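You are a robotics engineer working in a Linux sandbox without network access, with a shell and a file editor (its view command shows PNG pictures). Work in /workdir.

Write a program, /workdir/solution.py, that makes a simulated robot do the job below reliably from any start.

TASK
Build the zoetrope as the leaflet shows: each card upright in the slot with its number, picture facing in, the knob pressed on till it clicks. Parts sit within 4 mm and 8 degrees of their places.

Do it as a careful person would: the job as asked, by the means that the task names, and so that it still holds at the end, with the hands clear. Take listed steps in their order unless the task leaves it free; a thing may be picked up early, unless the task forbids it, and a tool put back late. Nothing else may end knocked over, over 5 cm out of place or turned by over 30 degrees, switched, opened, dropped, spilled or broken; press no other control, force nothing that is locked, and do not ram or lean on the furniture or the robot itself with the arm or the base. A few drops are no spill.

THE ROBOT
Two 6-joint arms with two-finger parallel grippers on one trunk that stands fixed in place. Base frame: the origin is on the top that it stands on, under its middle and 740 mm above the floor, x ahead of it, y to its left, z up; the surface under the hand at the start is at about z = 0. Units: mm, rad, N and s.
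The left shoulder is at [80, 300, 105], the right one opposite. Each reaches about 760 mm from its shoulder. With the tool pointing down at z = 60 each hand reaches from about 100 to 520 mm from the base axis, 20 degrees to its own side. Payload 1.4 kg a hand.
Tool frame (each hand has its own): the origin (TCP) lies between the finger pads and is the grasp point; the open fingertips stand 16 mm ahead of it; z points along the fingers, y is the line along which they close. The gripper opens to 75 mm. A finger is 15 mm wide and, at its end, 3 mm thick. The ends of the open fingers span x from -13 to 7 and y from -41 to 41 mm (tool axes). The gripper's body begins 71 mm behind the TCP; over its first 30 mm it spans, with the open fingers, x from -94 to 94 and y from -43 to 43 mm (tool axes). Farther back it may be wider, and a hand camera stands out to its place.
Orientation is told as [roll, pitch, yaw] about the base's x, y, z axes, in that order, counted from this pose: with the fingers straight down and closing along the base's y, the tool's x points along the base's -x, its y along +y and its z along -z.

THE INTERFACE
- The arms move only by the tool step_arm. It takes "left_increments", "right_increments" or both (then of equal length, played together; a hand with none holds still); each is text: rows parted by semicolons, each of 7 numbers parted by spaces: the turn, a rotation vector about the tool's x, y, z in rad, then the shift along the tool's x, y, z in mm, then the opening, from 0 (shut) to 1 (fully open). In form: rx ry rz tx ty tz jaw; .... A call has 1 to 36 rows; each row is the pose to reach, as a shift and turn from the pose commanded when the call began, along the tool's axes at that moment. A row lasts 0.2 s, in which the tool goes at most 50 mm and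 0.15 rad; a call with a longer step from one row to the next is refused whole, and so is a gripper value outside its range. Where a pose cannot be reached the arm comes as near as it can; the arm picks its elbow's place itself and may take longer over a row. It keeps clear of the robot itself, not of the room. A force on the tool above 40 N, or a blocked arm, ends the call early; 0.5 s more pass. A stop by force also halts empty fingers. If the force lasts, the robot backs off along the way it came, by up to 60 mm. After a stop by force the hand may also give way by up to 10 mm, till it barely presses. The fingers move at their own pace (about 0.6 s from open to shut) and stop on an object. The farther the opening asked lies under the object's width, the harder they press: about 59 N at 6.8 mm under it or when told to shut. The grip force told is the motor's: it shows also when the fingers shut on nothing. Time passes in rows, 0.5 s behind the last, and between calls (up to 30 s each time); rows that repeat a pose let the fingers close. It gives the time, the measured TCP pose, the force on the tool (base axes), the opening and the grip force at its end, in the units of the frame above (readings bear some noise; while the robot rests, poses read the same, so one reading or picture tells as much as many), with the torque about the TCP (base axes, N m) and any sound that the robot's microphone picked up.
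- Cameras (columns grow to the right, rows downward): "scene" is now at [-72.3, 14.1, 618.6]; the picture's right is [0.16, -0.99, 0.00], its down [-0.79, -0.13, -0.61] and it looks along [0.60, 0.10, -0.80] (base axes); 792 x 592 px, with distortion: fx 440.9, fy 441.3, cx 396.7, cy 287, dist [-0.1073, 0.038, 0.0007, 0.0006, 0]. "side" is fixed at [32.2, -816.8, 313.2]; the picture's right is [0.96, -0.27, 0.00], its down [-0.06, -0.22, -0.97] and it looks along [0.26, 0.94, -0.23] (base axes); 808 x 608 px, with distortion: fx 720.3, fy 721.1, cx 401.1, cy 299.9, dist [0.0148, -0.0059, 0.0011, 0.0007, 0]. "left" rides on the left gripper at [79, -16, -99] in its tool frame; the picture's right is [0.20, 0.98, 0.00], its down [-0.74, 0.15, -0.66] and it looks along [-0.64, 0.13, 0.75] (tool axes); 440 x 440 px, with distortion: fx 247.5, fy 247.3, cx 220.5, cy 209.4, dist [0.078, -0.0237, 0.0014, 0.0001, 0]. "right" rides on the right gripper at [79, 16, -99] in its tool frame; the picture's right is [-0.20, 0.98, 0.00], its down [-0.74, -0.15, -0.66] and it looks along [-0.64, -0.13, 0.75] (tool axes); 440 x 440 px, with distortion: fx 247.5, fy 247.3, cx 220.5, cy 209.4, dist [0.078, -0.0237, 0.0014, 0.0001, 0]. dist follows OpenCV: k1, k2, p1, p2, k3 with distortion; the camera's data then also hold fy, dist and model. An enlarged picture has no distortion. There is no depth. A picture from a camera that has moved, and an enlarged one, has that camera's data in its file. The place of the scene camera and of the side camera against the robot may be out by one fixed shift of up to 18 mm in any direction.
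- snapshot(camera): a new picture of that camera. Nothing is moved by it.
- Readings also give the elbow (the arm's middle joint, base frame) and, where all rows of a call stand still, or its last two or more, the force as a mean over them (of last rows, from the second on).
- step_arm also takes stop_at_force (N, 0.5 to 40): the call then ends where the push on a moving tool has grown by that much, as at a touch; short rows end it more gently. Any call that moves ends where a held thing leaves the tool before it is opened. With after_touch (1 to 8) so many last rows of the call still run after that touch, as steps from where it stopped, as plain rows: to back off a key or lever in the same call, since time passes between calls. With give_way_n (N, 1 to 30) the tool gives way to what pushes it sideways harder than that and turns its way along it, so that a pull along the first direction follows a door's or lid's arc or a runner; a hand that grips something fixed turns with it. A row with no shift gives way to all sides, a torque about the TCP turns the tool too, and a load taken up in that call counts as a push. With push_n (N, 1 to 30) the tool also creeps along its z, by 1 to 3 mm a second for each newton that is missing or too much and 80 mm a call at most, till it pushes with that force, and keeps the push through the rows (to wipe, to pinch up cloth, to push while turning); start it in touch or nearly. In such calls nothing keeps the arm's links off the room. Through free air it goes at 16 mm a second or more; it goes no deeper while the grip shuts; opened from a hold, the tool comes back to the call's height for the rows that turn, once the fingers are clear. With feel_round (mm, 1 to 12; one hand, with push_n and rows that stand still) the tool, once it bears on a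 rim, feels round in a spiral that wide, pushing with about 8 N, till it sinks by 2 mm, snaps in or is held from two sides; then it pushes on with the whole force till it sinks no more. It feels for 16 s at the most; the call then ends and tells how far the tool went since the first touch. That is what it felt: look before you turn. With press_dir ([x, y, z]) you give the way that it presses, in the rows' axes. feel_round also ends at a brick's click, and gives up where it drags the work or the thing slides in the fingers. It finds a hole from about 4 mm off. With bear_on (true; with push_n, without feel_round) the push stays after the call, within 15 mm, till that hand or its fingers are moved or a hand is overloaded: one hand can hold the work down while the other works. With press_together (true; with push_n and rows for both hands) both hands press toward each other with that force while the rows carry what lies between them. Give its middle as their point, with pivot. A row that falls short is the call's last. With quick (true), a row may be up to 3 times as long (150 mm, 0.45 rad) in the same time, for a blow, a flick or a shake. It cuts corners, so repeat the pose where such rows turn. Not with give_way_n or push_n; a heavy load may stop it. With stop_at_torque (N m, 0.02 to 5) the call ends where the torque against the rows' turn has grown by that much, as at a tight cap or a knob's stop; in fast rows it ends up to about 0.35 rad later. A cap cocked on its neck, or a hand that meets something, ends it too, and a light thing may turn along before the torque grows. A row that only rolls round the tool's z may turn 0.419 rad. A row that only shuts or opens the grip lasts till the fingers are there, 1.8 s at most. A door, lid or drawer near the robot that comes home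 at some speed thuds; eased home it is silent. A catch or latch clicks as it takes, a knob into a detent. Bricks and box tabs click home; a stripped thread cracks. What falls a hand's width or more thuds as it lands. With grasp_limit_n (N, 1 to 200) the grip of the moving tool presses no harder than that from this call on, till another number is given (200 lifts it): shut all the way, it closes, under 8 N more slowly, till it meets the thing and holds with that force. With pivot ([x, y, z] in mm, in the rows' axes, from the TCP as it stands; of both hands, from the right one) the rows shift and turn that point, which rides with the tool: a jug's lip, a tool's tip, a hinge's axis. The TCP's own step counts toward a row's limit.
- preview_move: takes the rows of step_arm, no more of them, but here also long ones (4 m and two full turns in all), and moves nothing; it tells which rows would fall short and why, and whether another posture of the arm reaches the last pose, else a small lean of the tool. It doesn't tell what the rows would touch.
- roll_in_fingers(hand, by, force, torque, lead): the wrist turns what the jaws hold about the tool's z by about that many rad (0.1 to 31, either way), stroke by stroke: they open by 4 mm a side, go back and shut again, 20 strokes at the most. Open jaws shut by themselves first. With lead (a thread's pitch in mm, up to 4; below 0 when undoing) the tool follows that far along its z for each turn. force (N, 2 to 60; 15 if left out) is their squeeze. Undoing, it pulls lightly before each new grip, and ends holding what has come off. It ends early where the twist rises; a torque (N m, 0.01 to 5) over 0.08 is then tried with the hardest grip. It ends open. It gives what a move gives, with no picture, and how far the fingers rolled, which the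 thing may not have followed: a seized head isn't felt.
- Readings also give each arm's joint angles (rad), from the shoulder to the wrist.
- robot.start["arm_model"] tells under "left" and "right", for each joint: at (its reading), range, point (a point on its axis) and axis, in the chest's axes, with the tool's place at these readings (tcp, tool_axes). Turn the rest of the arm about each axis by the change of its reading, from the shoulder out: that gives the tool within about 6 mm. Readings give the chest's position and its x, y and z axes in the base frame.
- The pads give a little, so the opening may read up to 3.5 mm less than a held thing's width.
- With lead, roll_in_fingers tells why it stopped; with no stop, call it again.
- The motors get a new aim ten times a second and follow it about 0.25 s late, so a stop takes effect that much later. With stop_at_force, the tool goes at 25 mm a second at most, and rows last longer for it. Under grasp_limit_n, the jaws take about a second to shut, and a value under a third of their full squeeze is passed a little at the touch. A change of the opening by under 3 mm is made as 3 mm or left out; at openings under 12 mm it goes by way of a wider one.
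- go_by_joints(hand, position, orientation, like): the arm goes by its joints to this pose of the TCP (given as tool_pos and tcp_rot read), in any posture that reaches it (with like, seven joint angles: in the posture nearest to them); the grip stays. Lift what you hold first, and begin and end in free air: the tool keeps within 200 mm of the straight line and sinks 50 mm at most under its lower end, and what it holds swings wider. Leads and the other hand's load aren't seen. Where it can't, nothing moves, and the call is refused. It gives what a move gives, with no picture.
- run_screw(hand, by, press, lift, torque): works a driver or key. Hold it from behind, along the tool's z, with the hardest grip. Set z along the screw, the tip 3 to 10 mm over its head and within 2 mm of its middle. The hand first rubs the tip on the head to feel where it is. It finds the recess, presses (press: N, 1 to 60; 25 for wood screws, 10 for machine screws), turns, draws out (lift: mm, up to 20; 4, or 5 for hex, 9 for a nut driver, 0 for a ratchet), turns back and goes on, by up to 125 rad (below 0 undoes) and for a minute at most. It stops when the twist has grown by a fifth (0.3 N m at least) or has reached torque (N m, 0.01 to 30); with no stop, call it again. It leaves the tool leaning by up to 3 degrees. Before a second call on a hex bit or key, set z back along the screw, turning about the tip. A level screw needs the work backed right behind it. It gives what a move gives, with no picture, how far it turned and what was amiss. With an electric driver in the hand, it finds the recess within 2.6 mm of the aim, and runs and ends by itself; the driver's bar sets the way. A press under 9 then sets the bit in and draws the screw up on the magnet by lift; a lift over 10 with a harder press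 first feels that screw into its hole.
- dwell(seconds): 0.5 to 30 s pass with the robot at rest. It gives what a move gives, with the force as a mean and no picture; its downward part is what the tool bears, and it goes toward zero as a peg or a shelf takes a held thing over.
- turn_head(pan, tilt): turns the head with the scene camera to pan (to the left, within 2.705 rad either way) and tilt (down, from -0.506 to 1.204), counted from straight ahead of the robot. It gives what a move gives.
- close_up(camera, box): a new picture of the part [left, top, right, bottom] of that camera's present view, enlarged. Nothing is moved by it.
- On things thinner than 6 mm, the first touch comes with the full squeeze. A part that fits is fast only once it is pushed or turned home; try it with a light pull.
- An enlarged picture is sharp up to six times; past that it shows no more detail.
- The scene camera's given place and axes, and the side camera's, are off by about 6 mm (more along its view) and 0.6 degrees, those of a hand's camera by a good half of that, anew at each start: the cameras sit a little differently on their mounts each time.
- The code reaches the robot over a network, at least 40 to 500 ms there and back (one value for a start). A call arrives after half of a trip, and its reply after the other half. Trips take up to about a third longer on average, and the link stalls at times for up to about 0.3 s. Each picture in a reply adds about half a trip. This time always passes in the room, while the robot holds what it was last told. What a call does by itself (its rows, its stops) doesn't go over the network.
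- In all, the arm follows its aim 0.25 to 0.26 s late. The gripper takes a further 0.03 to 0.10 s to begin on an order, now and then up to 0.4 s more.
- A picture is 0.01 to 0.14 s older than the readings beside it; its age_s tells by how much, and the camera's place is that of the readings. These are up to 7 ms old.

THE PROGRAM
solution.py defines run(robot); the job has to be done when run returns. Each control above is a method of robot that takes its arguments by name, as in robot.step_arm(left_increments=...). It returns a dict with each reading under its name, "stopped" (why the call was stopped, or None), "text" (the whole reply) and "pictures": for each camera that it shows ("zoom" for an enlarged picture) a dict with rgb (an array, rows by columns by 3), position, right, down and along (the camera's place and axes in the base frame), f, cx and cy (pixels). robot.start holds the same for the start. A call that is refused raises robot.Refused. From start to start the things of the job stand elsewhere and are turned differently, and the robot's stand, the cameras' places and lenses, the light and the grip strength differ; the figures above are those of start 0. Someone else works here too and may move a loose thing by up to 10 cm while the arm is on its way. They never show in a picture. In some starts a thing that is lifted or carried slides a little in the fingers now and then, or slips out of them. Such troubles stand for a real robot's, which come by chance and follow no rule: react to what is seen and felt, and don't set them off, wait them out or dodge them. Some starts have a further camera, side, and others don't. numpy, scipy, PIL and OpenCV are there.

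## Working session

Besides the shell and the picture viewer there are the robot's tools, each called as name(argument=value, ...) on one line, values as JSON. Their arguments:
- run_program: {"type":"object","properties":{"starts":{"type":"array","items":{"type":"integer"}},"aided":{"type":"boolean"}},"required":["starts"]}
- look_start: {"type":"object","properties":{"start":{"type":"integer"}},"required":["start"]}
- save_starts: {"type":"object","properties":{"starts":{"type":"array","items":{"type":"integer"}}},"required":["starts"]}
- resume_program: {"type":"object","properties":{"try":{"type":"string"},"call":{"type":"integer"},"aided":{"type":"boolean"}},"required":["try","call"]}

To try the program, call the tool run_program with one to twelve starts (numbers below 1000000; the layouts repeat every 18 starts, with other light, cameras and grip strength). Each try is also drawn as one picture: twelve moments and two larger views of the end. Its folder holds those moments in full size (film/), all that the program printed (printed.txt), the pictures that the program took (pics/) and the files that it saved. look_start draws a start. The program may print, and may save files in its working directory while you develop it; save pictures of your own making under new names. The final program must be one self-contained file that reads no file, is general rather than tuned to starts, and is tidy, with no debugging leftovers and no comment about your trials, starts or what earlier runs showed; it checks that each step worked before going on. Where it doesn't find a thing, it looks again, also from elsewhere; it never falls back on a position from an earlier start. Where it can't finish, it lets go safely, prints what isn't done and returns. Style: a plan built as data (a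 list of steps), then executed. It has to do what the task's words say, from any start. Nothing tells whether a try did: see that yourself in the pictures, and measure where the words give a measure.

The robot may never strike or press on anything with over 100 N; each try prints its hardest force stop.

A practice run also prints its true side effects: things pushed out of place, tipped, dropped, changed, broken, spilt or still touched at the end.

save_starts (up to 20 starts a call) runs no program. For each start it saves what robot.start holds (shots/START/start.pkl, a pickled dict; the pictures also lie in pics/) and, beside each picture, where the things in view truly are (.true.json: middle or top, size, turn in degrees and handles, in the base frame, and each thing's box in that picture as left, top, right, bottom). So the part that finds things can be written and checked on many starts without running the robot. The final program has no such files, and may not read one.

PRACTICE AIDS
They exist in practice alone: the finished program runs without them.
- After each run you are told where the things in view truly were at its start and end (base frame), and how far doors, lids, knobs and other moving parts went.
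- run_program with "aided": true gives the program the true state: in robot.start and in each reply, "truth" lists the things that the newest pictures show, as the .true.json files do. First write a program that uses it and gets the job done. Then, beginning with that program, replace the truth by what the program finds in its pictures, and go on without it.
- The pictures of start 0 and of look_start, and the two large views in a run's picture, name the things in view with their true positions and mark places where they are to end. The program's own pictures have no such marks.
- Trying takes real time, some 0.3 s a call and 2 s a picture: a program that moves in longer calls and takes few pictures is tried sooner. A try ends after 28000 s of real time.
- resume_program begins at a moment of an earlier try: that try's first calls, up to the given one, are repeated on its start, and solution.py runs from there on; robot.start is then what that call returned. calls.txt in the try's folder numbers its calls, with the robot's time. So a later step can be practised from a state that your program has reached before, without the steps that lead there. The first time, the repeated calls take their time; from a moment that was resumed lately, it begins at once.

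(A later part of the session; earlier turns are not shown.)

View /workdir/v/m.png

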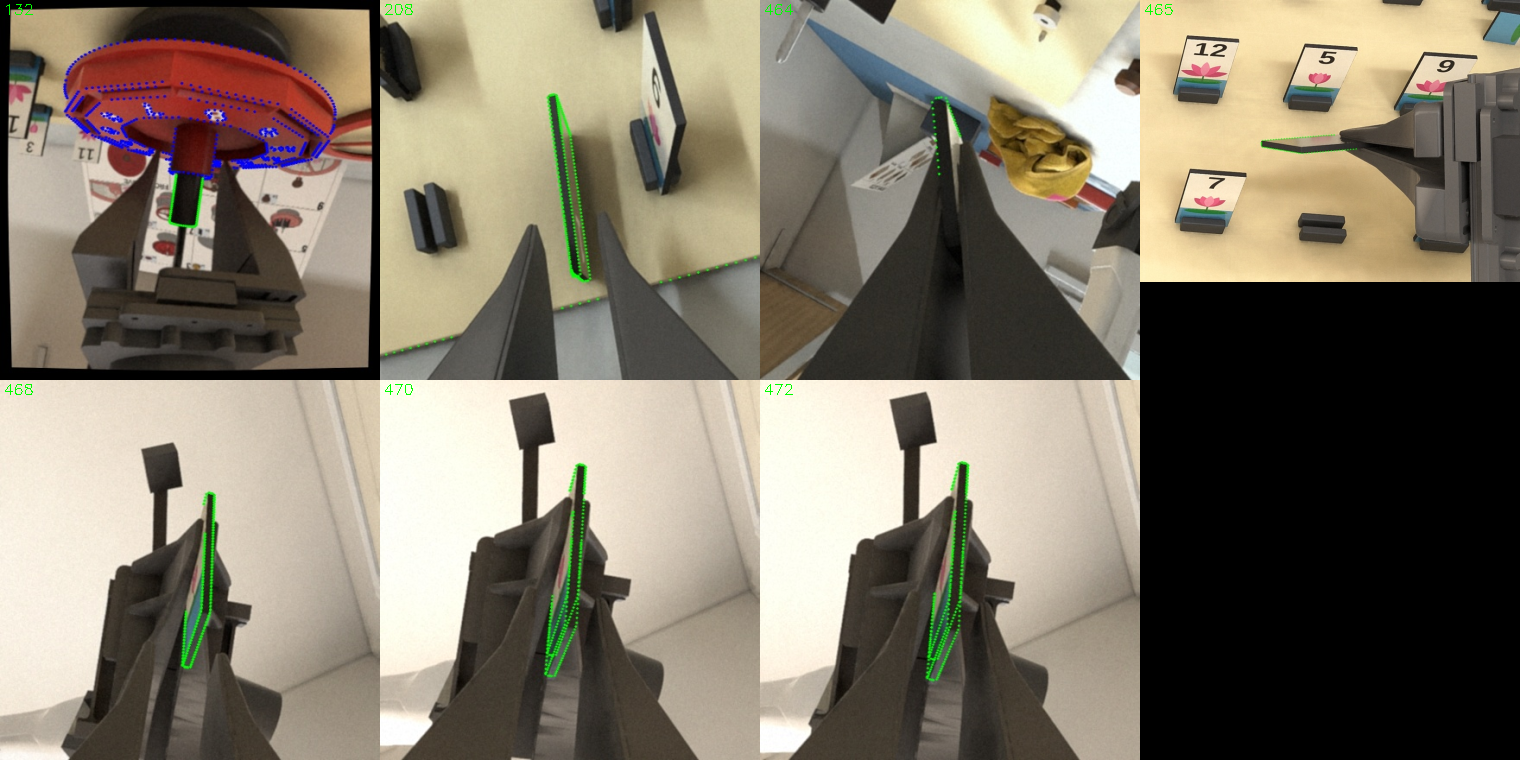

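```bash
cd /workdir && wc -l src/* && cat build.sh && cat src/a_kin* src/b_view*
```

```text
   148 src/a_kin.py
   240 src/b_view.py
   107 src/c_fit.py
   234 src/d_kit.py
   113 src/e_belief.py
   235 src/f_rig.py
   125 src/g_eyes.py
   292 src/g_find.py
   210 src/h_plan.py
   560 src/i_job.py
  2264 total
#!/bin/bash
# usage: build.sh [python line appended]
cd /workdir; cat src/a_kin.py src/b_view.py src/c_fit.py src/d_kit.py src/e_belief.py src/f_rig.py src/g_eyes.py src/g_find.py src/h_plan.py src/i_job.py > final.py
if [ "$1" = final ]; then cp final.py solution.py; else (cat final.py devlog.py; echo "$1") > solution.py; fi
python3 -c "exec(open('final.py').read())"
import math
from contextlib import suppress
from dataclasses import dataclass, replace
from functools import cached_property, lru_cache
from itertools import chain, product

import numpy as np
import cv2
from scipy.optimize import linear_sum_assignment
from scipy.spatial import ConvexHull, cKDTree
from scipy.spatial.transform import Rotation

EX, EY, EZ = np.eye(3)
DOWN = np.diag([-1.0, 1.0, -1.0])


# ---------------------------------------------------------------- geometry

def rot(v):
    return cv2.Rodrigues(np.asarray(v, float))[0]


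def rotvec(R):
    return Rotation.from_matrix(R).as_rotvec()


def frame(R=None, p=(0, 0, 0)):
    T = np.eye(4)
    if R is not None:
        T[:3, :3] = R
    T[:3, 3] = p
    return T


def inv(T):
    return frame(T[:3, :3].T, -T[:3, :3].T @ T[:3, 3])


def apply(T, X):
    return np.asarray(X, float) @ T[:3, :3].T + T[:3, 3]


def norm(v):
    return float(np.linalg.norm(v))


def unit(v):
    return np.asarray(v, float) / max(norm(v), 1e-12)


def wrap(a, period=2 * math.pi):
    return (a + period / 2) % period - period / 2


def pointing(a, b):
    """A frame at a whose z points to b."""
    z = unit(np.subtract(b, a))
    x = unit(np.cross(EY if abs(z[1]) < 0.9 else EX, z))
    return frame(np.array([x, np.cross(z, x), z]).T, a)


def spun(angle):
    return frame(rot(EZ * angle))


def raised(T, height):
    return frame(None, EZ * height) @ T


def blend(A, B, share):
    step = inv(A) @ B
    return A @ frame(rot(rotvec(step[:3, :3]) * share), step[:3, 3] * share)


def bearing(v):
    return math.atan2(v[1], v[0])


def tilt(T):
    return math.acos(max(-1.0, min(1.0, T[2, 2])))


def tool_axes(heading, lean):
    """Fingers down, closing across the heading, then leaned to point along it."""
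    return rot(EZ * heading) @ rot(-EY * lean) @ DOWN


# ---------------------------------------------------------------- arm kinematics

FOOT = {"left": np.array([60.0, 300.0, 105.0]), "right": np.array([60.0, -300.0, 105.0])}
SHOULDER, UPPER, FORE, FORE_BEND, WRIST = 20.0, 264.0, math.hypot(245, 60), math.atan2(60, 245), 74.0
WRIST_TO_TCP = np.array([44.0, 0.0, 166.25])
Q_LOW = np.array([-2.58, -1.535, 0.035, -1.535, -1.535, -2.059])
Q_HIGH = np.array([2.58, 2.059, 3.054, 1.535, 1.535, 2.059])
STIFFNESS = np.array([80, 80, 80, 10, 10, 10]) * 1000.0     # N mm a radian
LATENESS = np.array([0, 0, 0, 0.47, 0.47, 0.47])            # rows by which the wrist trails the rest


def joints_of(side, reading):
    s = 1 if side == "left" else -1
    q = reading[side + "_joint angles"]
    return np.array([-s * q[0], q[1], q[3], q[4], s * (q[5] - math.pi / 2), s * q[6]])


def links(side, q):
    """Shoulder, elbow, the two wrist points, and the tool's frame."""
    turn = rot(EZ * q[0])
    fore = q[1] + q[2] - FORE_BEND
    shoulder = FOOT[side] + turn[:, 0] * SHOULDER
    elbow = shoulder + turn @ [UPPER * math.sin(q[1]), 0, UPPER * math.cos(q[1])]
    wrist = elbow + turn @ [FORE * math.sin(fore), 0, FORE * math.cos(fore)]
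    pitched = turn @ rot(EY * (q[1] + q[2] + q[3] - math.pi))
    cross = wrist - pitched[:, 2] * WRIST
    R = pitched @ rot(EX * q[4]) @ rot(EZ * q[5]) @ DOWN
    return shoulder, elbow, wrist, cross, frame(R, cross + R @ WRIST_TO_TCP)


def forward(side, q):
    return links(side, q)[4]


def inverse(side, T):
    """Joint angles for a tool frame (limits not checked), or None beyond the arm's length."""
    R = T[:3, :3]
    w = T[:3, 3] - R @ WRIST_TO_TCP - FOOT[side]
    turn = math.atan2(w[1], w[0])
    M = rot(-EZ * turn) @ R @ DOWN
    pitch, swing, roll = math.atan2(M[0, 2], M[2, 2]), -math.asin(max(-1, min(1, M[1, 2]))), math.atan2(M[1, 0], M[1, 1])
    r = math.hypot(w[0], w[1]) - SHOULDER + WRIST * math.sin(pitch)
    z = w[2] + WRIST * math.cos(pitch)
    c = (r * r + z * z - UPPER ** 2 - FORE ** 2) / (2 * UPPER * FORE)
    if abs(c) >= 1:
        return None
    bend = math.acos(c)
    q1 = math.atan2(r, z) - math.atan2(FORE * math.sin(bend), UPPER + FORE * c)
    q2 = bend + FORE_BEND
    return np.array([turn, q1, q2, wrap(pitch + math.pi - q1 - q2), swing, roll])


def give(side, q, point, force):
    """How far beyond q the joints have to aim for a point of the tool to push with a force."""
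    here = apply(forward(side, q), point)
    return np.array([(apply(forward(side, q + 1e-4 * axis), point) - here) @ force for axis in np.eye(6)]) / 1e-4 / STIFFNESS


def pose_of(side, reading):
    R = Rotation.from_euler("xyz", reading[side + "_tcp_rot"]).as_matrix() @ DOWN
    return frame(R, reading[side + "_tool_pos"])


# ---------------------------------------------------------------- pictures

# An edge's cue is the mix of red, green and blue that is higher inside the edge than outside it.
NONE, ANY, DARK, RED, GOLD, WHITE, BUFF = range(7)
CUES = {DARK: (-0.4, -0.4, -0.2), RED: (0.8, -1.2, 0.0), GOLD: (0.6, 0.0, -1.1), WHITE: (-0.5, 0.0, 1.3), BUFF: (0.75, 0.75, -1.5)}


class View:
    """A picture as a pinhole camera would take it."""

    def __init__(self, picture, camera):
        self.camera = camera
        self.f = np.array([picture["f"], picture.get("fy", picture["f"])], float)
        self.c = np.array([picture["cx"], picture["cy"]], float)
        self.rgb = np.ascontiguousarray(picture["rgb"], np.uint8)
        if picture.get("dist") is not None:
            self.rgb = cv2.undistort(self.rgb, lens_of(picture)[0], lens_of(picture)[1])
        self.size = np.array(self.rgb.shape[1::-1])
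        self.blurs = {}
        grain = self.blurred(0.8)[::3, ::3] - self.blurred(1.6)[::3, ::3]
        self.grain = 1.5 * float(np.median(np.abs(grain)))

    def blurred(self, sigma):
        if sigma not in self.blurs:
            self.blurs[sigma] = cv2.GaussianBlur(self.rgb.astype(np.float32), (0, 0), sigma)
        return self.blurs[sigma]

    def pixels(self, Y):
        return Y[..., :2] / np.maximum(Y[..., 2:], 1.0) * self.f + self.c

    def rays(self, uv):
        xy = (np.asarray(uv, float) - self.c) / self.f
        return np.concatenate([xy, np.ones(xy.shape[:-1] + (1,))], -1)

    def shows(self, uv, border=3):
        return ((uv >= border) & (uv <= self.size - 1 - border)).all(-1)


def lens_of(picture):
    K = np.array([[picture["f"], 0, picture["cx"]], [0, picture.get("fy", picture["f"]), picture["cy"]], [0, 0, 1.0]])
    return K, np.array(picture["dist"], float) if picture.get("dist") is not None else np.zeros(5)


def camera_frame(picture):
    axes = np.array([picture["right"], picture["down"], picture["along"]], float).T
    return frame(Rotation.from_matrix(axes).as_matrix(), picture["position"])


def sample(image, uv):
    uv = np.asarray(uv, np.float32)
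    grid = uv.reshape(-1, uv.shape[-2], 2)
    out = cv2.remap(image, grid, None, cv2.INTER_LINEAR, borderMode=cv2.BORDER_REPLICATE)
    return out.reshape(uv.shape[:-1] + image.shape[2:])


def dots(a, b):
    return (a * b).sum(-1)


# ---------------------------------------------------------------- shapes

class Solid:
    """A convex lump, for what hides what and for clearances."""

    def __init__(self, corners):
        self.corners = np.asarray(corners, float)
        self.planes = np.unique(ConvexHull(self.corners).equations.round(5), axis=0)
        self.middle = (self.corners.min(0) + self.corners.max(0)) / 2
        self.radius = np.linalg.norm(self.corners - self.middle, axis=1).max()

    def distance(self, X):
        return (X @ self.planes[:, :3].T + self.planes[:, 3]).max(-1)

    def hides(self, X, eye, grow):
        way = eye - X
        t = np.clip(dots(self.middle - X, way) / dots(way, way), 0, 1)
        near = np.linalg.norm(X + t[:, None] * way - self.middle, axis=1) < self.radius + max(grow, 0)
        if near.any():
            out = X[near] @ self.planes[:, :3].T + self.planes[:, 3] - grow
            rate = way[near] @ self.planes[:, :3].T + 1e-9
            t = -out / rate
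            near[near] = np.where(rate < 0, t, 0).max(1).clip(0) < np.where(rate > 0, t, 1).min(1).clip(None, 1)
        return near


def block(xs, ys, zs):
    return np.array([(x, y, z) for x in xs for y in ys for z in zs], float)


def circle(r, z, n=16, phase=0.0):
    a = phase + np.arange(n) * 2 * math.pi / n
    return np.stack([r * np.cos(a), r * np.sin(a), np.full(n, float(z))], 1)


def rod(a, b, r, rings=2):
    return apply(pointing(a, b), np.vstack([circle(r, z, 8) for z in np.linspace(0, math.dist(a, b), rings)]))


class Shape:
    """Points on a part's edges. Each has two faces, and cues for when the first, the second or both show."""

    def __init__(self, pitch):
        self.pitch, self.rows, self.flanks, self.solids = pitch, np.zeros((0, 15)), [], []
        self.pattern = None

    @cached_property
    def cloud(self):
        """Points that stand for the part in clearances and in framing pictures."""
        points = np.vstack([solid.corners for solid in self.solids] + [self.rows[:, :3]])
        return points[np.unique(np.floor(points / 4), axis=0, return_index=True)[1]]

    @cached_property
    def middle(self):
        return (self.cloud.min(0) + self.cloud.max(0)) / 2

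    @cached_property
    def radius(self):
        return float(np.linalg.norm(self.cloud - self.middle, axis=1).max())

    def add(self, *columns):
        n = len(columns[0])
        self.rows = np.vstack([self.rows, np.hstack([np.broadcast_to(c, (n, 3)) for c in columns])])

    def spread(self, length):
        n = max(1, round(length / self.pitch))
        return ((np.arange(n) + 0.5) / n)[:, None]

    def line(self, a, b, face1, face2, cues, R=np.eye(3)):
        a, b = R @ a, R @ b
        self.add(a + (b - a) * self.spread(norm(b - a)), unit(b - a), R @ unit(face1), R @ unit(face2), cues)

    def painted(self, a, b, face, cue):
        """A border between colours on a flat face; the cue's inside lies left of the way from a to b."""
        out = 0.01 * unit(np.cross(np.subtract(b, a), face))
        self.line(a, b, face - out, face + out, (NONE, NONE, cue))

    def rim(self, r, z, face1, face2, cues):
        """A circular edge; its faces are given as (outward, upward)."""
        out = circle(1, 0, max(12, round(2 * math.pi * r / self.pitch)))
        faces = [out * unit(f)[0] + EZ * unit(f)[1] for f in (face1, face2)]
        self.add(out * r + EZ * z, np.cross(EZ, out), *faces, cues)

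    def turned(self, profile, cue, creases=(), skip=()):
        """A convex body of revolution from (radius, height) pairs, bottom to top."""
        faces = [(0, -1)] + [(b[1] - a[1], a[0] - b[0]) for a, b in zip(profile, profile[1:])] + [(0, 1)]
        for k, (r, z) in enumerate(profile):
            if k not in skip:
                self.rim(r, z, faces[k], faces[k + 1], (cue, cue, ANY if k in creases else NONE))
        self.flanks += [(*a, *b, cue) for a, b in zip(profile, profile[1:]) if math.dist(a, b) > 2]
        self.solids.append(Solid(np.vstack([circle(r, z) for r, z in profile])))

    def outline(self, eye):
        """Points, tangents, outward directions and cues of the edges that face an eye."""
        P, D, A, B, C = np.split(self.rows, 5, axis=1)
        sight = (eye - P) / np.linalg.norm(eye - P, axis=1, keepdims=True)
        a, b = dots(A, sight) > 0, dots(B, sight) > 0
        parts = [(P, D, np.where((a & b)[:, None], B - A, A + B), np.select([a & b, a, b], [C[:, 2], C[:, 0], C[:, 1]]))]
        for r0, z0, r1, z1, cue in self.flanks:
            c = (r0 + (r1 - r0) * (eye[2] - z0) / (z1 - z0)) / max(math.hypot(*eye[:2]), 1e-6)
            for s in (-1, 1) if abs(c) < 1 else ():
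                out = circle(1, 0, 1, math.atan2(eye[1], eye[0]) + s * math.acos(c))[0]
                way = out * (r1 - r0) + EZ * (z1 - z0)
                X = out * r0 + EZ * z0 + way * self.spread(norm(way))
                parts.append((X, X * 0 + unit(way), X * 0 + out * (z1 - z0) + EZ * (r0 - r1), np.full(len(X), cue)))
        P, D, O, C = (np.concatenate(column) for column in zip(*parts))
        keep = C != NONE
        for solid in self.solids:
            keep &= ~solid.hides(P, eye, -0.3)
        return P[keep], D[keep], O[keep], C[keep].astype(int)


# ---------------------------------------------------------------- matching edges

def image_edges(view, M, P, D, O):
    """Edge points of a part at M in the camera's frame: their places there, pixels and outward normals."""
    Y = apply(M, P)
    uv = view.pixels(Y)
    along = view.pixels(Y + 0.1 * D @ M[:3, :3].T) - uv
    n = along[:, ::-1] * (1, -1) / (np.linalg.norm(along, axis=1, keepdims=True) + 1e-9)
    return Y, uv, n * np.where(dots(n, view.pixels(Y + 0.1 * O @ M[:3, :3].T) - uv) < 0, -1, 1)[:, None]


def cue_steps(fall, cues):
    """How strongly colour differences (inside less outside) show each edge's cue."""
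    out = np.linalg.norm(fall, axis=-1) * 0.6
    for cue in set(cues.tolist()) - {ANY}:
        out[cues == cue] = fall[cues == cue] @ np.array(CUES[cue], np.float32)
    return out


def find_edges(view, uv, n, cues, doubt):
    """Offset along each normal to the likeliest edge within a few `doubt` pixels, and its clearness (0..1)."""
    reach = int(2.5 * doubt + 3)
    s = np.arange(-reach - 1, reach + 2, dtype=float)
    line = uv[:, None] + n[:, None] * s[:, None]
    side = (n[:, ::-1] * (1.5, -1.5))[:, None]
    left, mid, right = (sample(view.blurred(0.8), line + k * side) for k in (-1, 0, 1))
    colour = (left + mid + right) / 3
    fall = colour[:, :-2] - colour[:, 2:]
    step = cue_steps(fall, cues)
    square = dots(fall, fall)
    aslant = dots(left - right, left - right)[:, 1:-1]
    floor = 2.0 + 4.0 * view.grain + 0.02 * colour[:, 1:-1].mean(-1)
    clear = step.clip(0) ** 2 / (step ** 2 + floor ** 2) * square / (square + aslant + 1e-6)
    peak = np.zeros(step.shape, bool)
    peak[:, 1:-1] = (step[:, 1:-1] >= step[:, :-2]) & (step[:, 1:-1] > step[:, 2:])
    worth = peak * clear * step.clip(0) ** 0.3 * np.exp(-0.5 * (s[1:-1] / (1.5 * doubt + 0.5)) ** 2)
    i, k = np.arange(len(uv)), worth.argmax(1).clip(1, step.shape[1] - 2)
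    a, b, c = step[i, k - 1], step[i, k], step[i, k + 1]
    return s[k + 1] + np.clip(0.5 * (a - c) / np.minimum(a - 2 * b + c, -1e-6), -0.5, 0.5), clear[i, k] * peak[i, k]


def likely_shifts(view, uv, n, cues, spread, slack, count):
    """Picture shifts, within the 2 x 2 covariance `spread`, that lay an outline on edges to about `slack` pixels."""
    every = max(1, len(uv) // 160)
    uv, n, cues = uv[::every], n[::every], cues[::every]
    reach = np.minimum(3.5 * np.sqrt(np.diag(spread)), view.size * 0.7)
    cell = max(1.0, slack, reach.max() / 45)
    small = cv2.resize(view.blurred(0.8), None, fx=1 / cell, fy=1 / cell, interpolation=cv2.INTER_AREA)
    small = cv2.GaussianBlur(small, (0, 0), 0.7)
    gx, gy = cv2.Sobel(small, -1, 1, 0) / -4, cv2.Sobel(small, -1, 0, 1) / -4
    rx, ry = np.ceil(reach / cell).astype(int) + 1
    total = np.zeros((2 * ry + 1, 2 * rx + 1), np.float32)
    at = np.round((uv + 0.5) / cell - 0.5).astype(int)
    for cue in set(cues.tolist()):
        mix = np.array(CUES.get(cue, (0.3, 0.3, 0.4)), np.float32)
        g = np.stack([gx @ mix, gy @ mix], -1)
        g /= np.sqrt(dots(g, g) + (5 + 3 * view.grain) ** 2)[..., None]
        g = np.pad(g, ((2 * ry, 2 * ry), (2 * rx, 2 * rx), (0, 0)))
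        for (x, y), normal in zip(at[cues == cue] + (rx, ry), n[cues == cue].astype(np.float32)):
            patch = g[max(y, 0):y + 2 * ry + 1, max(x, 0):x + 2 * rx + 1]
            if min(x, y) >= 0 and patch.shape[:2] == total.shape:
                agree = patch @ normal
                total += (np.abs(agree) if cue == ANY else agree.clip(0)) ** 3
    shifts = np.stack(np.meshgrid(np.arange(-rx, rx + 1), np.arange(-ry, ry + 1)), -1) * cell
    total *= np.exp(-0.02 * dots(shifts @ np.linalg.inv(spread + np.eye(2)), shifts))
    peaks = (total == cv2.dilate(total, np.ones((5, 5)))) & (total >= 0.7 * total.max())
    return shifts[peaks][np.argsort(-total[peaks])[:count]], cell
```

```bash
cd /workdir && cat src/c_fit* src/d_kit*
```

```text
def twisted(step):
    return frame(rot(step[:3]), step[3:])


def adjoint(T):
    """Carries a small motion (turn, shift) from a frame's own axes to its parent's."""
    R, A = T[:3, :3], np.zeros((6, 6))
    A[:3, :3] = A[3:, 3:] = R
    A[3:, :3] = np.cross(T[:3, 3], R.T).T
    return A


def pixel_rates(view, M, P):
    """How the pixels of a part's points move with a small motion of the part in its own frame."""
    Y = apply(M, P)
    g = np.zeros((len(P), 2, 3))
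    g[:, 0, 0], g[:, 1, 1] = view.f[0] / Y[:, 2], view.f[1] / Y[:, 2]
    g[:, :, 2] = -view.f * Y[:, :2] / Y[:, 2:] ** 2
    g = g @ M[:3, :3]
    return np.concatenate([np.cross(P[:, None], g), g], -1)


@dataclass
class Match:
    """What one picture tells of a part's pose M in the camera's frame, as a correction to the expected pose."""
    M: np.ndarray
    step: np.ndarray
    information: np.ndarray
    pull: np.ndarray
    score: float            # the share of the outline that lies on edges
    closure: float          # the same, with each side of the outline counting alike and a missing one dearly
    count: int
    surprise: float

    @property
    def merit(self):
        return self.score - 0.003 * self.surprise


def settle_outline(view, M, cov, outline, step, doubt):
    """Draws an outline onto the picture's edges from a first guess."""
    prior = np.linalg.inv(cov + 1e-10 * np.eye(6))
    doubts = [max(1.0, doubt * 0.62 ** k) for k in range(int(math.log(max(doubt, 1)) / 0.478) + 4)]
    for k, doubt in enumerate(doubts):
        now = M @ twisted(step)
        if k in (0, len(doubts) - 3):
            edges = outline(now)
        Y, uv, n = image_edges(view, now, *edges[:3])
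        seen = view.shows(uv) & (Y[:, 2] > 30)
        if seen.sum() < 8:
            return None
        offset, clear = find_edges(view, uv[seen], n[seen], edges[3][seen], doubt)
        J = np.einsum("ni,nij->nj", n[seen], pixel_rates(view, now, edges[0][seen]))
        J = np.hstack([J[:, :3] @ rot(-step[:3] / 2), J[:, 3:] @ rot(-step[:3])])
        noise = np.hypot(0.4, 0.12 * view.f[0] / Y[seen, 2])
        wanted = offset + J @ step
        for _ in range(4):
            miss = wanted - J @ step
            weight = clear / (1 + (miss / (0.8 * doubt + noise)) ** 2) ** 2
            weight = weight / noise ** 2 * min(1, 40 / seen.sum()) / doubt
            information, pull = J.T @ (J * weight[:, None]), J.T @ (weight * wanted)
            step = np.linalg.solve(information + prior, pull)
    hit = clear * (np.abs(wanted - J @ step) < 0.5 + 1.5 * noise)
    sides = np.maximum(n[seen] @ circle(1, 0, 8)[:, :2].T, 0) ** 8
    closure = np.exp(np.average(np.log(hit @ sides / (sides.sum(0) + 1e-9) + 0.1), weights=np.minimum(sides.sum(0), 3))) - 0.1
    return Match(M @ twisted(step), step, information, pull, hit.mean(), closure, len(hit), step @ prior @ step)


def match_outline(view, M, cov, outline, tries=3):
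    """Finds a part expected at M, give or take `cov`; `outline` gives its visible edges for a pose."""
    P, D, O, cues = outline(M)
    if len(P) < 8:
        return None
    Y, uv, n = image_edges(view, M, P, D, O)
    near = view.shows(uv, -40) & (Y[:, 2] > 30)
    if near.sum() < 8:
        return None
    rates = pixel_rates(view, M, P[near])
    mean = rates.mean(0)
    spread = mean @ cov @ mean.T
    gain = cov @ mean.T @ np.linalg.inv(spread + 0.25 * np.eye(2))
    J = np.einsum("ni,nij->nj", n[near], rates)
    slack = math.sqrt(max(np.mean(dots(J @ (cov - gain @ mean @ cov), J)), 0))
    shifts, cell = likely_shifts(view, uv[near], n[near], cues[near], spread, min(slack, 0.04 * np.ptp(uv[near], axis=0).max()), tries)
    found = [settle_outline(view, M, cov, outline, gain @ shift, max(1.5, cell, slack)) for shift in shifts]
    return max(filter(None, found), key=lambda m: m.merit, default=None)


def pattern_turn(view, M, pattern, visible):
    """The turn about its axis that lays a red part's pattern on the picture, and how well it fits then (0..1)."""
    X, pale = pattern
    uv = view.pixels(apply(M, X))
    seen = view.shows(uv) & visible(M, X.reshape(-1, 3)).reshape(pale.shape)
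    if seen.mean() < 0.2:
        return 0.0, 0.0
    rgb = sample(view.blurred(0.8), uv) + 4
    shade = rgb[..., 1] / (rgb[..., 0] + rgb[..., 1])
    shade = (shade - shade[seen].mean()) * seen

    def slide(a, b):
        return np.fft.irfft(np.fft.rfft(a) * np.fft.rfft(b).conj()).sum(0)

    spread = slide(seen, pale ** 2) - slide(seen, pale) ** 2 / seen.sum()
    fit = slide(shade, pale) / np.sqrt((shade ** 2).sum() * np.maximum(spread, 0.3 * spread.max()) + 1e-9)
    return wrap(2 * math.pi * fit.argmax() / len(fit)), float(fit.max())


# ---------------------------------------------------------------- the kit (mm; each part's origin is the middle of its foot)

BOARD_HALF, BOARD_THICK = np.array([160.0, 400.0]), 10.0
SPINDLE_TIP = 140.2
SLOT_ANGLE, SLOT_RADIUS, SLOT_FLOOR, DISC_TOP, NUMBER_RADIUS = math.pi / 6, 68.1, 3.2, 13.4, 55.0
CARD_THICK, CARD_WIDTH, CARD_HEIGHT = 3.0, 32.0, 62.0
NUMBERS = range(1, 13)
CARDS = [f"card {n}" for n in NUMBERS]
STACK = ["collar", "disc", "sleeve", "ring", "washer", "knob"]

# Outlines of the digits 0 to 9, as (x, y) pairs of letters on a grid from a to z.
DIGITS = (
    "lziyfveqejfeibkaoarctevivputtwpz lvovqrqipgnelekfjkjs",
    "pzkzeverkukeeeeavavepe",
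    "iyfwesjslunvpupropfgedeavavekelguovquvtxqz",
    "lzhxesislvnvpupqopkpklpkqiqgoemekfihehfcibpatcvfvjrnuquusyoz",
    "oznydjdfofoasasfwfwjtjtz osojij",
    "fzeljllmomqkqhpfnekfihehfdiblaqbudvgvktpqrmrkqkvuvuz",
    "lzixfuepejfgiclaoarbudvgvkunrqnqjpjsmvouqtuurypz lmomqkqgofmejhjk",
    "vzezevqvjhianapkvv",
    "lzhyfverhnekegeehboasbvevksnuqvutwry llolqkqgoelejgjj mvovptpqnplpkrku",
    "ozlzhxfveseohkmjqkpgnelejgfggckanarcufvjvqtvsx mvouqsponmkojqku",
)


def numeral(n, height):
    """Closed outlines of a number around the origin, with the ink on their left."""
    text = str(n)
    return [((np.array(list(loop.encode())).reshape(-1, 2) - 109.5) / 25 + (0.77 * (k - (len(text) - 1) / 2), 0)) * height
            for k, digit in enumerate(text) for loop in DIGITS[int(digit)].split()]


def inked(loops, xy):
    """How much of each point (x, y) closed outlines cover, 0 to 1."""
    sheet = np.zeros((800, 800), np.uint8)
    cv2.fillPoly(sheet, [np.round(loop * 5 + 400).astype(np.int32) for loop in loops], 255)
    return sample(cv2.GaussianBlur(sheet, (0, 0), 2.5), xy * 5 + 400) / np.float32(255)


def slot_frame(n):
    """Where card n stands in the disc. A card's picture faces along its -x."""
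    return spun(math.pi / 2 - SLOT_ANGLE * (n - 1)) @ frame(None, (SLOT_RADIUS, 0, SLOT_FLOOR))


SLOTS = {name: slot_frame(n) for name, n in zip(CARDS, NUMBERS)}


def dial():
    return [loop + slot_frame(n)[:2, 0] * NUMBER_RADIUS for n in NUMBERS for loop in numeral(n, 11 if n < 10 else 9)]


def bored(shape, r, z, up=1):
    shape.rim(r, z, (0, up), (-1, 0), (ANY, NONE, ANY))
    return shape


def bush_shape(cue, r, height, bore, creases=(0, 3)):
    shape = Shape(1.0)
    shape.turned([(r - 0.6, 0), (r, 0.6), (r, height - 0.6), (r - 0.6, height)], cue, creases)
    return bored(bored(shape, bore, 0, -1), bore, height)


def knob_shape():
    shape = Shape(1.0)
    shape.turned([(6.95, 0), (6.95, 12.15)], DARK, skip=(1,))
    shape.turned([(11.55, 12.15), (12.5, 20.9), (8.96, 25)], ANY)
    return shape


def stand_shape():
    shape = Shape(2.5)
    shape.turned([(54.8, 0), (54.8, 6.6), (53.85, 8), (10.9, 16.2)], DARK, skip=(3,))
    shape.turned([(11.3, 16.2), (11.3, 22)], ANY, skip=(0, 1))
    shape.turned([(3, z) for z in np.linspace(22, 122, 11)], ANY, skip=range(11))
    shape.pitch = 1.0
    shape.turned([(3, 122), (3, 137.1), (1.1, SPINDLE_TIP)], ANY, skip=(0,))
    return shape


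def band(shape, inner, outer, low, high, pieces):
    half = math.tan(math.pi / pieces)
    piece = np.array([(r, s * r * half, z) for r in (inner, outer) for s in (-1, 1) for z in (low, high)])
    shape.solids += [Solid(apply(spun(2 * math.pi * k / pieces), piece)) for k in range(pieces)]


def ring_shape():
    shape = Shape(2.5)
    shape.rim(77.35, 0, (0, -1), (1, 0), (RED, RED, NONE))
    shape.rim(77.35, 9, (1, 0), (0, 1), (RED, RED, NONE))
    shape.rim(63.9, 9, (0, 1), (-1, 0), (RED, NONE, NONE))
    shape.turned([(12.75, 5.4), (12.75, 23.2), (11.95, 24)], RED, creases=(2,), skip=(0,))
    band(shape, 64, 76.6, 0, 9, 18)
    for k in range(3):
        turn = rot(EZ * math.radians(30 + 120 * k))
        shape.solids.append(Solid(block((12, 64), (-2.87, 2.87), (5.4, 8.75)) @ turn.T))
        for s in (-1, 1):
            shape.line((16, 2.87 * s, 8.75), (58, 2.87 * s, 8.75), EZ, EY * s, (RED, NONE, NONE), turn)
    X = np.array([circle(r, 7.5, 360) for r in range(24, 54, 3)])
    spoke = block((0, 70), (-3.2, 3.2), (0,))[[0, 1, 3, 2]]
    shape.pattern = X, 1 - inked([apply(spun(math.radians(a)), spoke)[:, :2] for a in (30, 150, 270)], X[..., :2])
    return bored(shape, 3.2, 24)


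def disc_shape():
    shape = Shape(3.0)
    shape.turned([(77.4, 0), (77.4, 4)], RED)
    shape.turned([(13.95, SLOT_FLOOR), (13.95, 33), (12.95, 34)], ANY, creases=(2,), skip=(0,))
    band(shape, 46, 74, SLOT_FLOOR, DISC_TOP, 12)
    for k in range(12):
        for x, y, face in ((74, 18, EX), (46, 11, -EX), (64.85, 14, (1, 0, 0.6)), (71.5, 14, (-1, 0, 0.6))):
            shape.line((x, -y, DISC_TOP), (x, y, DISC_TOP), EZ, face, (RED, NONE, RED), rot(EZ * k * SLOT_ANGLE))
    for loop in dial():
        for a, b in zip(loop, np.roll(loop, 1, 0)):
            if math.dist(a, b) > 1.5:
                shape.painted((*a, DISC_TOP + 0.2), (*b, DISC_TOP + 0.2), EZ, RED)
    X = np.array([circle(r, DISC_TOP, 360) for r in range(48, 63)])
    shape.pattern = X, inked(dial(), X[..., :2])
    return bored(shape, 3.2, 34)


def card_shape():
    shape, water = Shape(1.5), 20.8
    for s, cues in ((-1, (WHITE, DARK, WHITE)), (1, (DARK, DARK, NONE))):
        shape.line((1.5 * s, -16, CARD_HEIGHT), (1.5 * s, 16, CARD_HEIGHT), EX * s, EZ, cues)
        shape.line((1.5 * s, -16, 0), (1.5 * s, 16, 0), EX * s, -EZ, (ANY, ANY, NONE))
        for t in (-1, 1):
            shape.line((1.5 * s, 16 * t, water), (1.5 * s, 16 * t, CARD_HEIGHT), EX * s, EY * t, cues)
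            shape.line((1.5 * s, 16 * t, 0), (1.5 * s, 16 * t, water), EX * s, EY * t, (ANY, ANY, NONE))
        shape.painted((-1.5, 12 * s - 3.5, water), (-1.5, 12 * s + 3.5, water), -EX, DARK)
    shape.pitch = 0.6
    for t, s in product((-1, 1), repeat=2):
        z = CARD_HEIGHT * (s > 0)
        shape.line((-0.9, 16 * t, z), (0.9, 16 * t, z), EY * t, EZ * s, (DARK, DARK, NONE))
    shape.solids.append(Solid(block((-1.5, 1.5), (-16, 16), (0, CARD_HEIGHT))))
    return shape


def board_shape():
    """The board that the kit lies on; its origin is the middle of its top."""
    shape = Shape(4.0)
    for k in range(4):
        x, y = BOARD_HALF[::-1] if k % 2 else BOARD_HALF
        shape.line((x, -y, 0), (x, y, 0), EZ, EX, (BUFF, NONE, NONE), rot(EZ * k * math.pi / 2))
        shape.line((x, -y, -BOARD_THICK), (x, y, -BOARD_THICK), EX, -EZ, (BUFF, NONE, NONE), rot(EZ * k * math.pi / 2))
    shape.solids.append(Solid(block(*np.outer(BOARD_HALF, (-1, 1)), (-BOARD_THICK, 0))))
    return shape


def plain_shape(*lumps):
    shape = Shape(1.0)
    shape.solids = [Solid(corners) for corners in lumps]
    return shape


# Bounds on a colour, as logarithms against the table's: brightness, red over green, green over blue.
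BOARD_TONE = np.array([0.13, 0.07, 0.2])
BLACKISH = ((-9, -0.75), (-0.22, 0.24), (-0.3, 0.45))
REDDISH = ((-9, 0), (0.62, 9), (-0.3, 0.6))
GOLDEN = ((-1.5, 9), (-0.12, 0.48), (0.42, 9))
BROWNISH = ((-9, -0.5), (0.2, 0.8), (0.02, 0.65))
WHITISH = ((-0.3, 9), (-0.15, 0.15), (-0.15, 0.16))
BLUISH = ((-2.2, 0.1), (-9, -0.17), (-0.6, 0.3))


@dataclass(frozen=True)
class Part:
    shape: Shape
    colour: tuple
    patch: float            # width of its coloured patch, seen from above
    width: float            # across the grip
    grip: float             # height of the grip over the foot
    height: float
    seat: float = 0.0       # height of the foot over the stand's, once built in
    reversible: bool = False
    recess: float = 0.0     # height of the bore's mouth over the foot
    weight: float = 0.1
    period: float = 2 * math.pi


PARTS = {
    "stand": Part(stand_shape(), BLACKISH, 100, 6, 0, SPINDLE_TIP),
    "collar": Part(bush_shape(GOLD, 11.85, 12, 3.5), GOLDEN, 22, 23.8, 9, 12, seat=26, reversible=True, weight=0.3),
    "disc": Part(disc_shape(), REDDISH, 140, 28, 22, 34, seat=38, weight=1.5),
    "sleeve": Part(bush_shape(DARK, 8.92, 32.8, 3.2), BLACKISH, 22, 18, 19, 32.8, seat=72, reversible=True),
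    "ring": Part(ring_shape(), REDDISH, 150, 25.6, 19.5, 24, seat=98.5, recess=5.4, weight=0.6, period=2 * math.pi / 3),
    "washer": Part(bush_shape(ANY, 9.92, 7.8, 3.3, (1, 2)), WHITISH, 18, 20, 5.5, 7.8, seat=122.5, reversible=True),
    "knob": Part(knob_shape(), BROWNISH, 24, 25, 19.5, 25, seat=130.5),
    **dict.fromkeys(CARDS, Part(card_shape(), BLUISH, 22, 3, 51, CARD_HEIGHT)),
}
BOARD = board_shape()
HOLDER = plain_shape(block((-6, 6), (-13, 0, 13), (0, 10)))
PEG = plain_shape(rod((0, 0, 0), (0, 0, 9), 2.5))
PEG_PLACES = ((-110, 175, 0), (-110, 110, 0), (-125, 45, 0), (100, 350, 0))
LEAFLET = plain_shape([(175 + 0.56 * z + x, y, z - 10) for x in (0, 4) for y in range(-230, 231, 20) for z in range(0, 281, 20)])
ARM_BASE = plain_shape(block((-45, 0, 45), (-100, -50, 0, 50, 100), (0, 8)), rod((0, 0, 0), (0, 0, 135), 50, 7))
MAST = plain_shape(rod((0, 0, 0), (0, 0, 15), 55), rod((0, 0, 0), (-75, 0, 450), 30, 20))


# ---------------------------------------------------------------- the hands (tool frame)

SIDES = {"left": 1, "right": -1}
CAMERAS = ("scene", *SIDES)
FULL_OPENING = 75.0
PAD, FINGERTIP = np.array([-0.5, 0.0, 11.5]), block((-6.7, 5.4), [0], [17.2])
LINKS = [plain_shape(rod((0, 0, -30), (0, 0, length + 30), r, 9)) for length, r in ((UPPER, 42), (FORE, 55), (WRIST, 42))]


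def other(side):
    return "left" if side == "right" else "right"


@lru_cache(maxsize=200)
def hand_shape(width):
    shape = plain_shape(block((-105, -50, 5), (-43, 0, 43), (-95, -62)), rod((-44, 0, -95), (-44, 0, -190), 33, 3))
    levels = ((17.2, -6.7, 2.8), (-10, -30.4, 7.7), (-35, -54, 18.1), (-62, -97, 35))
    for s in (-1, 1):
        def at(x, y, z):
            return np.array([x, s * (width / 2 + y), z])
        cues = (DARK, DARK, NONE)
        shape.line(at(4.43, -0.2, 16.68), at(-5.71, -0.2, 16.68), -s * EY, EZ, cues)
        shape.line(at(-6.71, -0.2, 16.68), at(-39.2, 1.18, -20), -s * EY, (-1, 0, 1), cues)
        shape.line(at(5.43, 3.2, 15), at(5.43, 7.65, -9.8), EX, (0, s, 0.2), cues)
        shape.line(at(5.43, 7.65, -9.8), at(5.43, 18.1, -35), EX, (0, s, 0.5), cues)
        shape.line(at(5.43, -0.2, 15), at(5.43, 1.18, -20), EX, -s * EY, cues)
        for pair in zip(levels, levels[1:]):
            shape.solids.append(Solid([at(x, y, z) for z, back, thick in pair for x in (back, 5.43) for y in (0.6 - 0.04 * z, thick)]))
    return shape


def camera_shape(side):
    y = -17 * SIDES[side]
    return plain_shape(block((72, 104), (y - 13, y + 13), (-131, -99)), rod((87, y, -125), (-17, 0, -135), 8, 5))
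```

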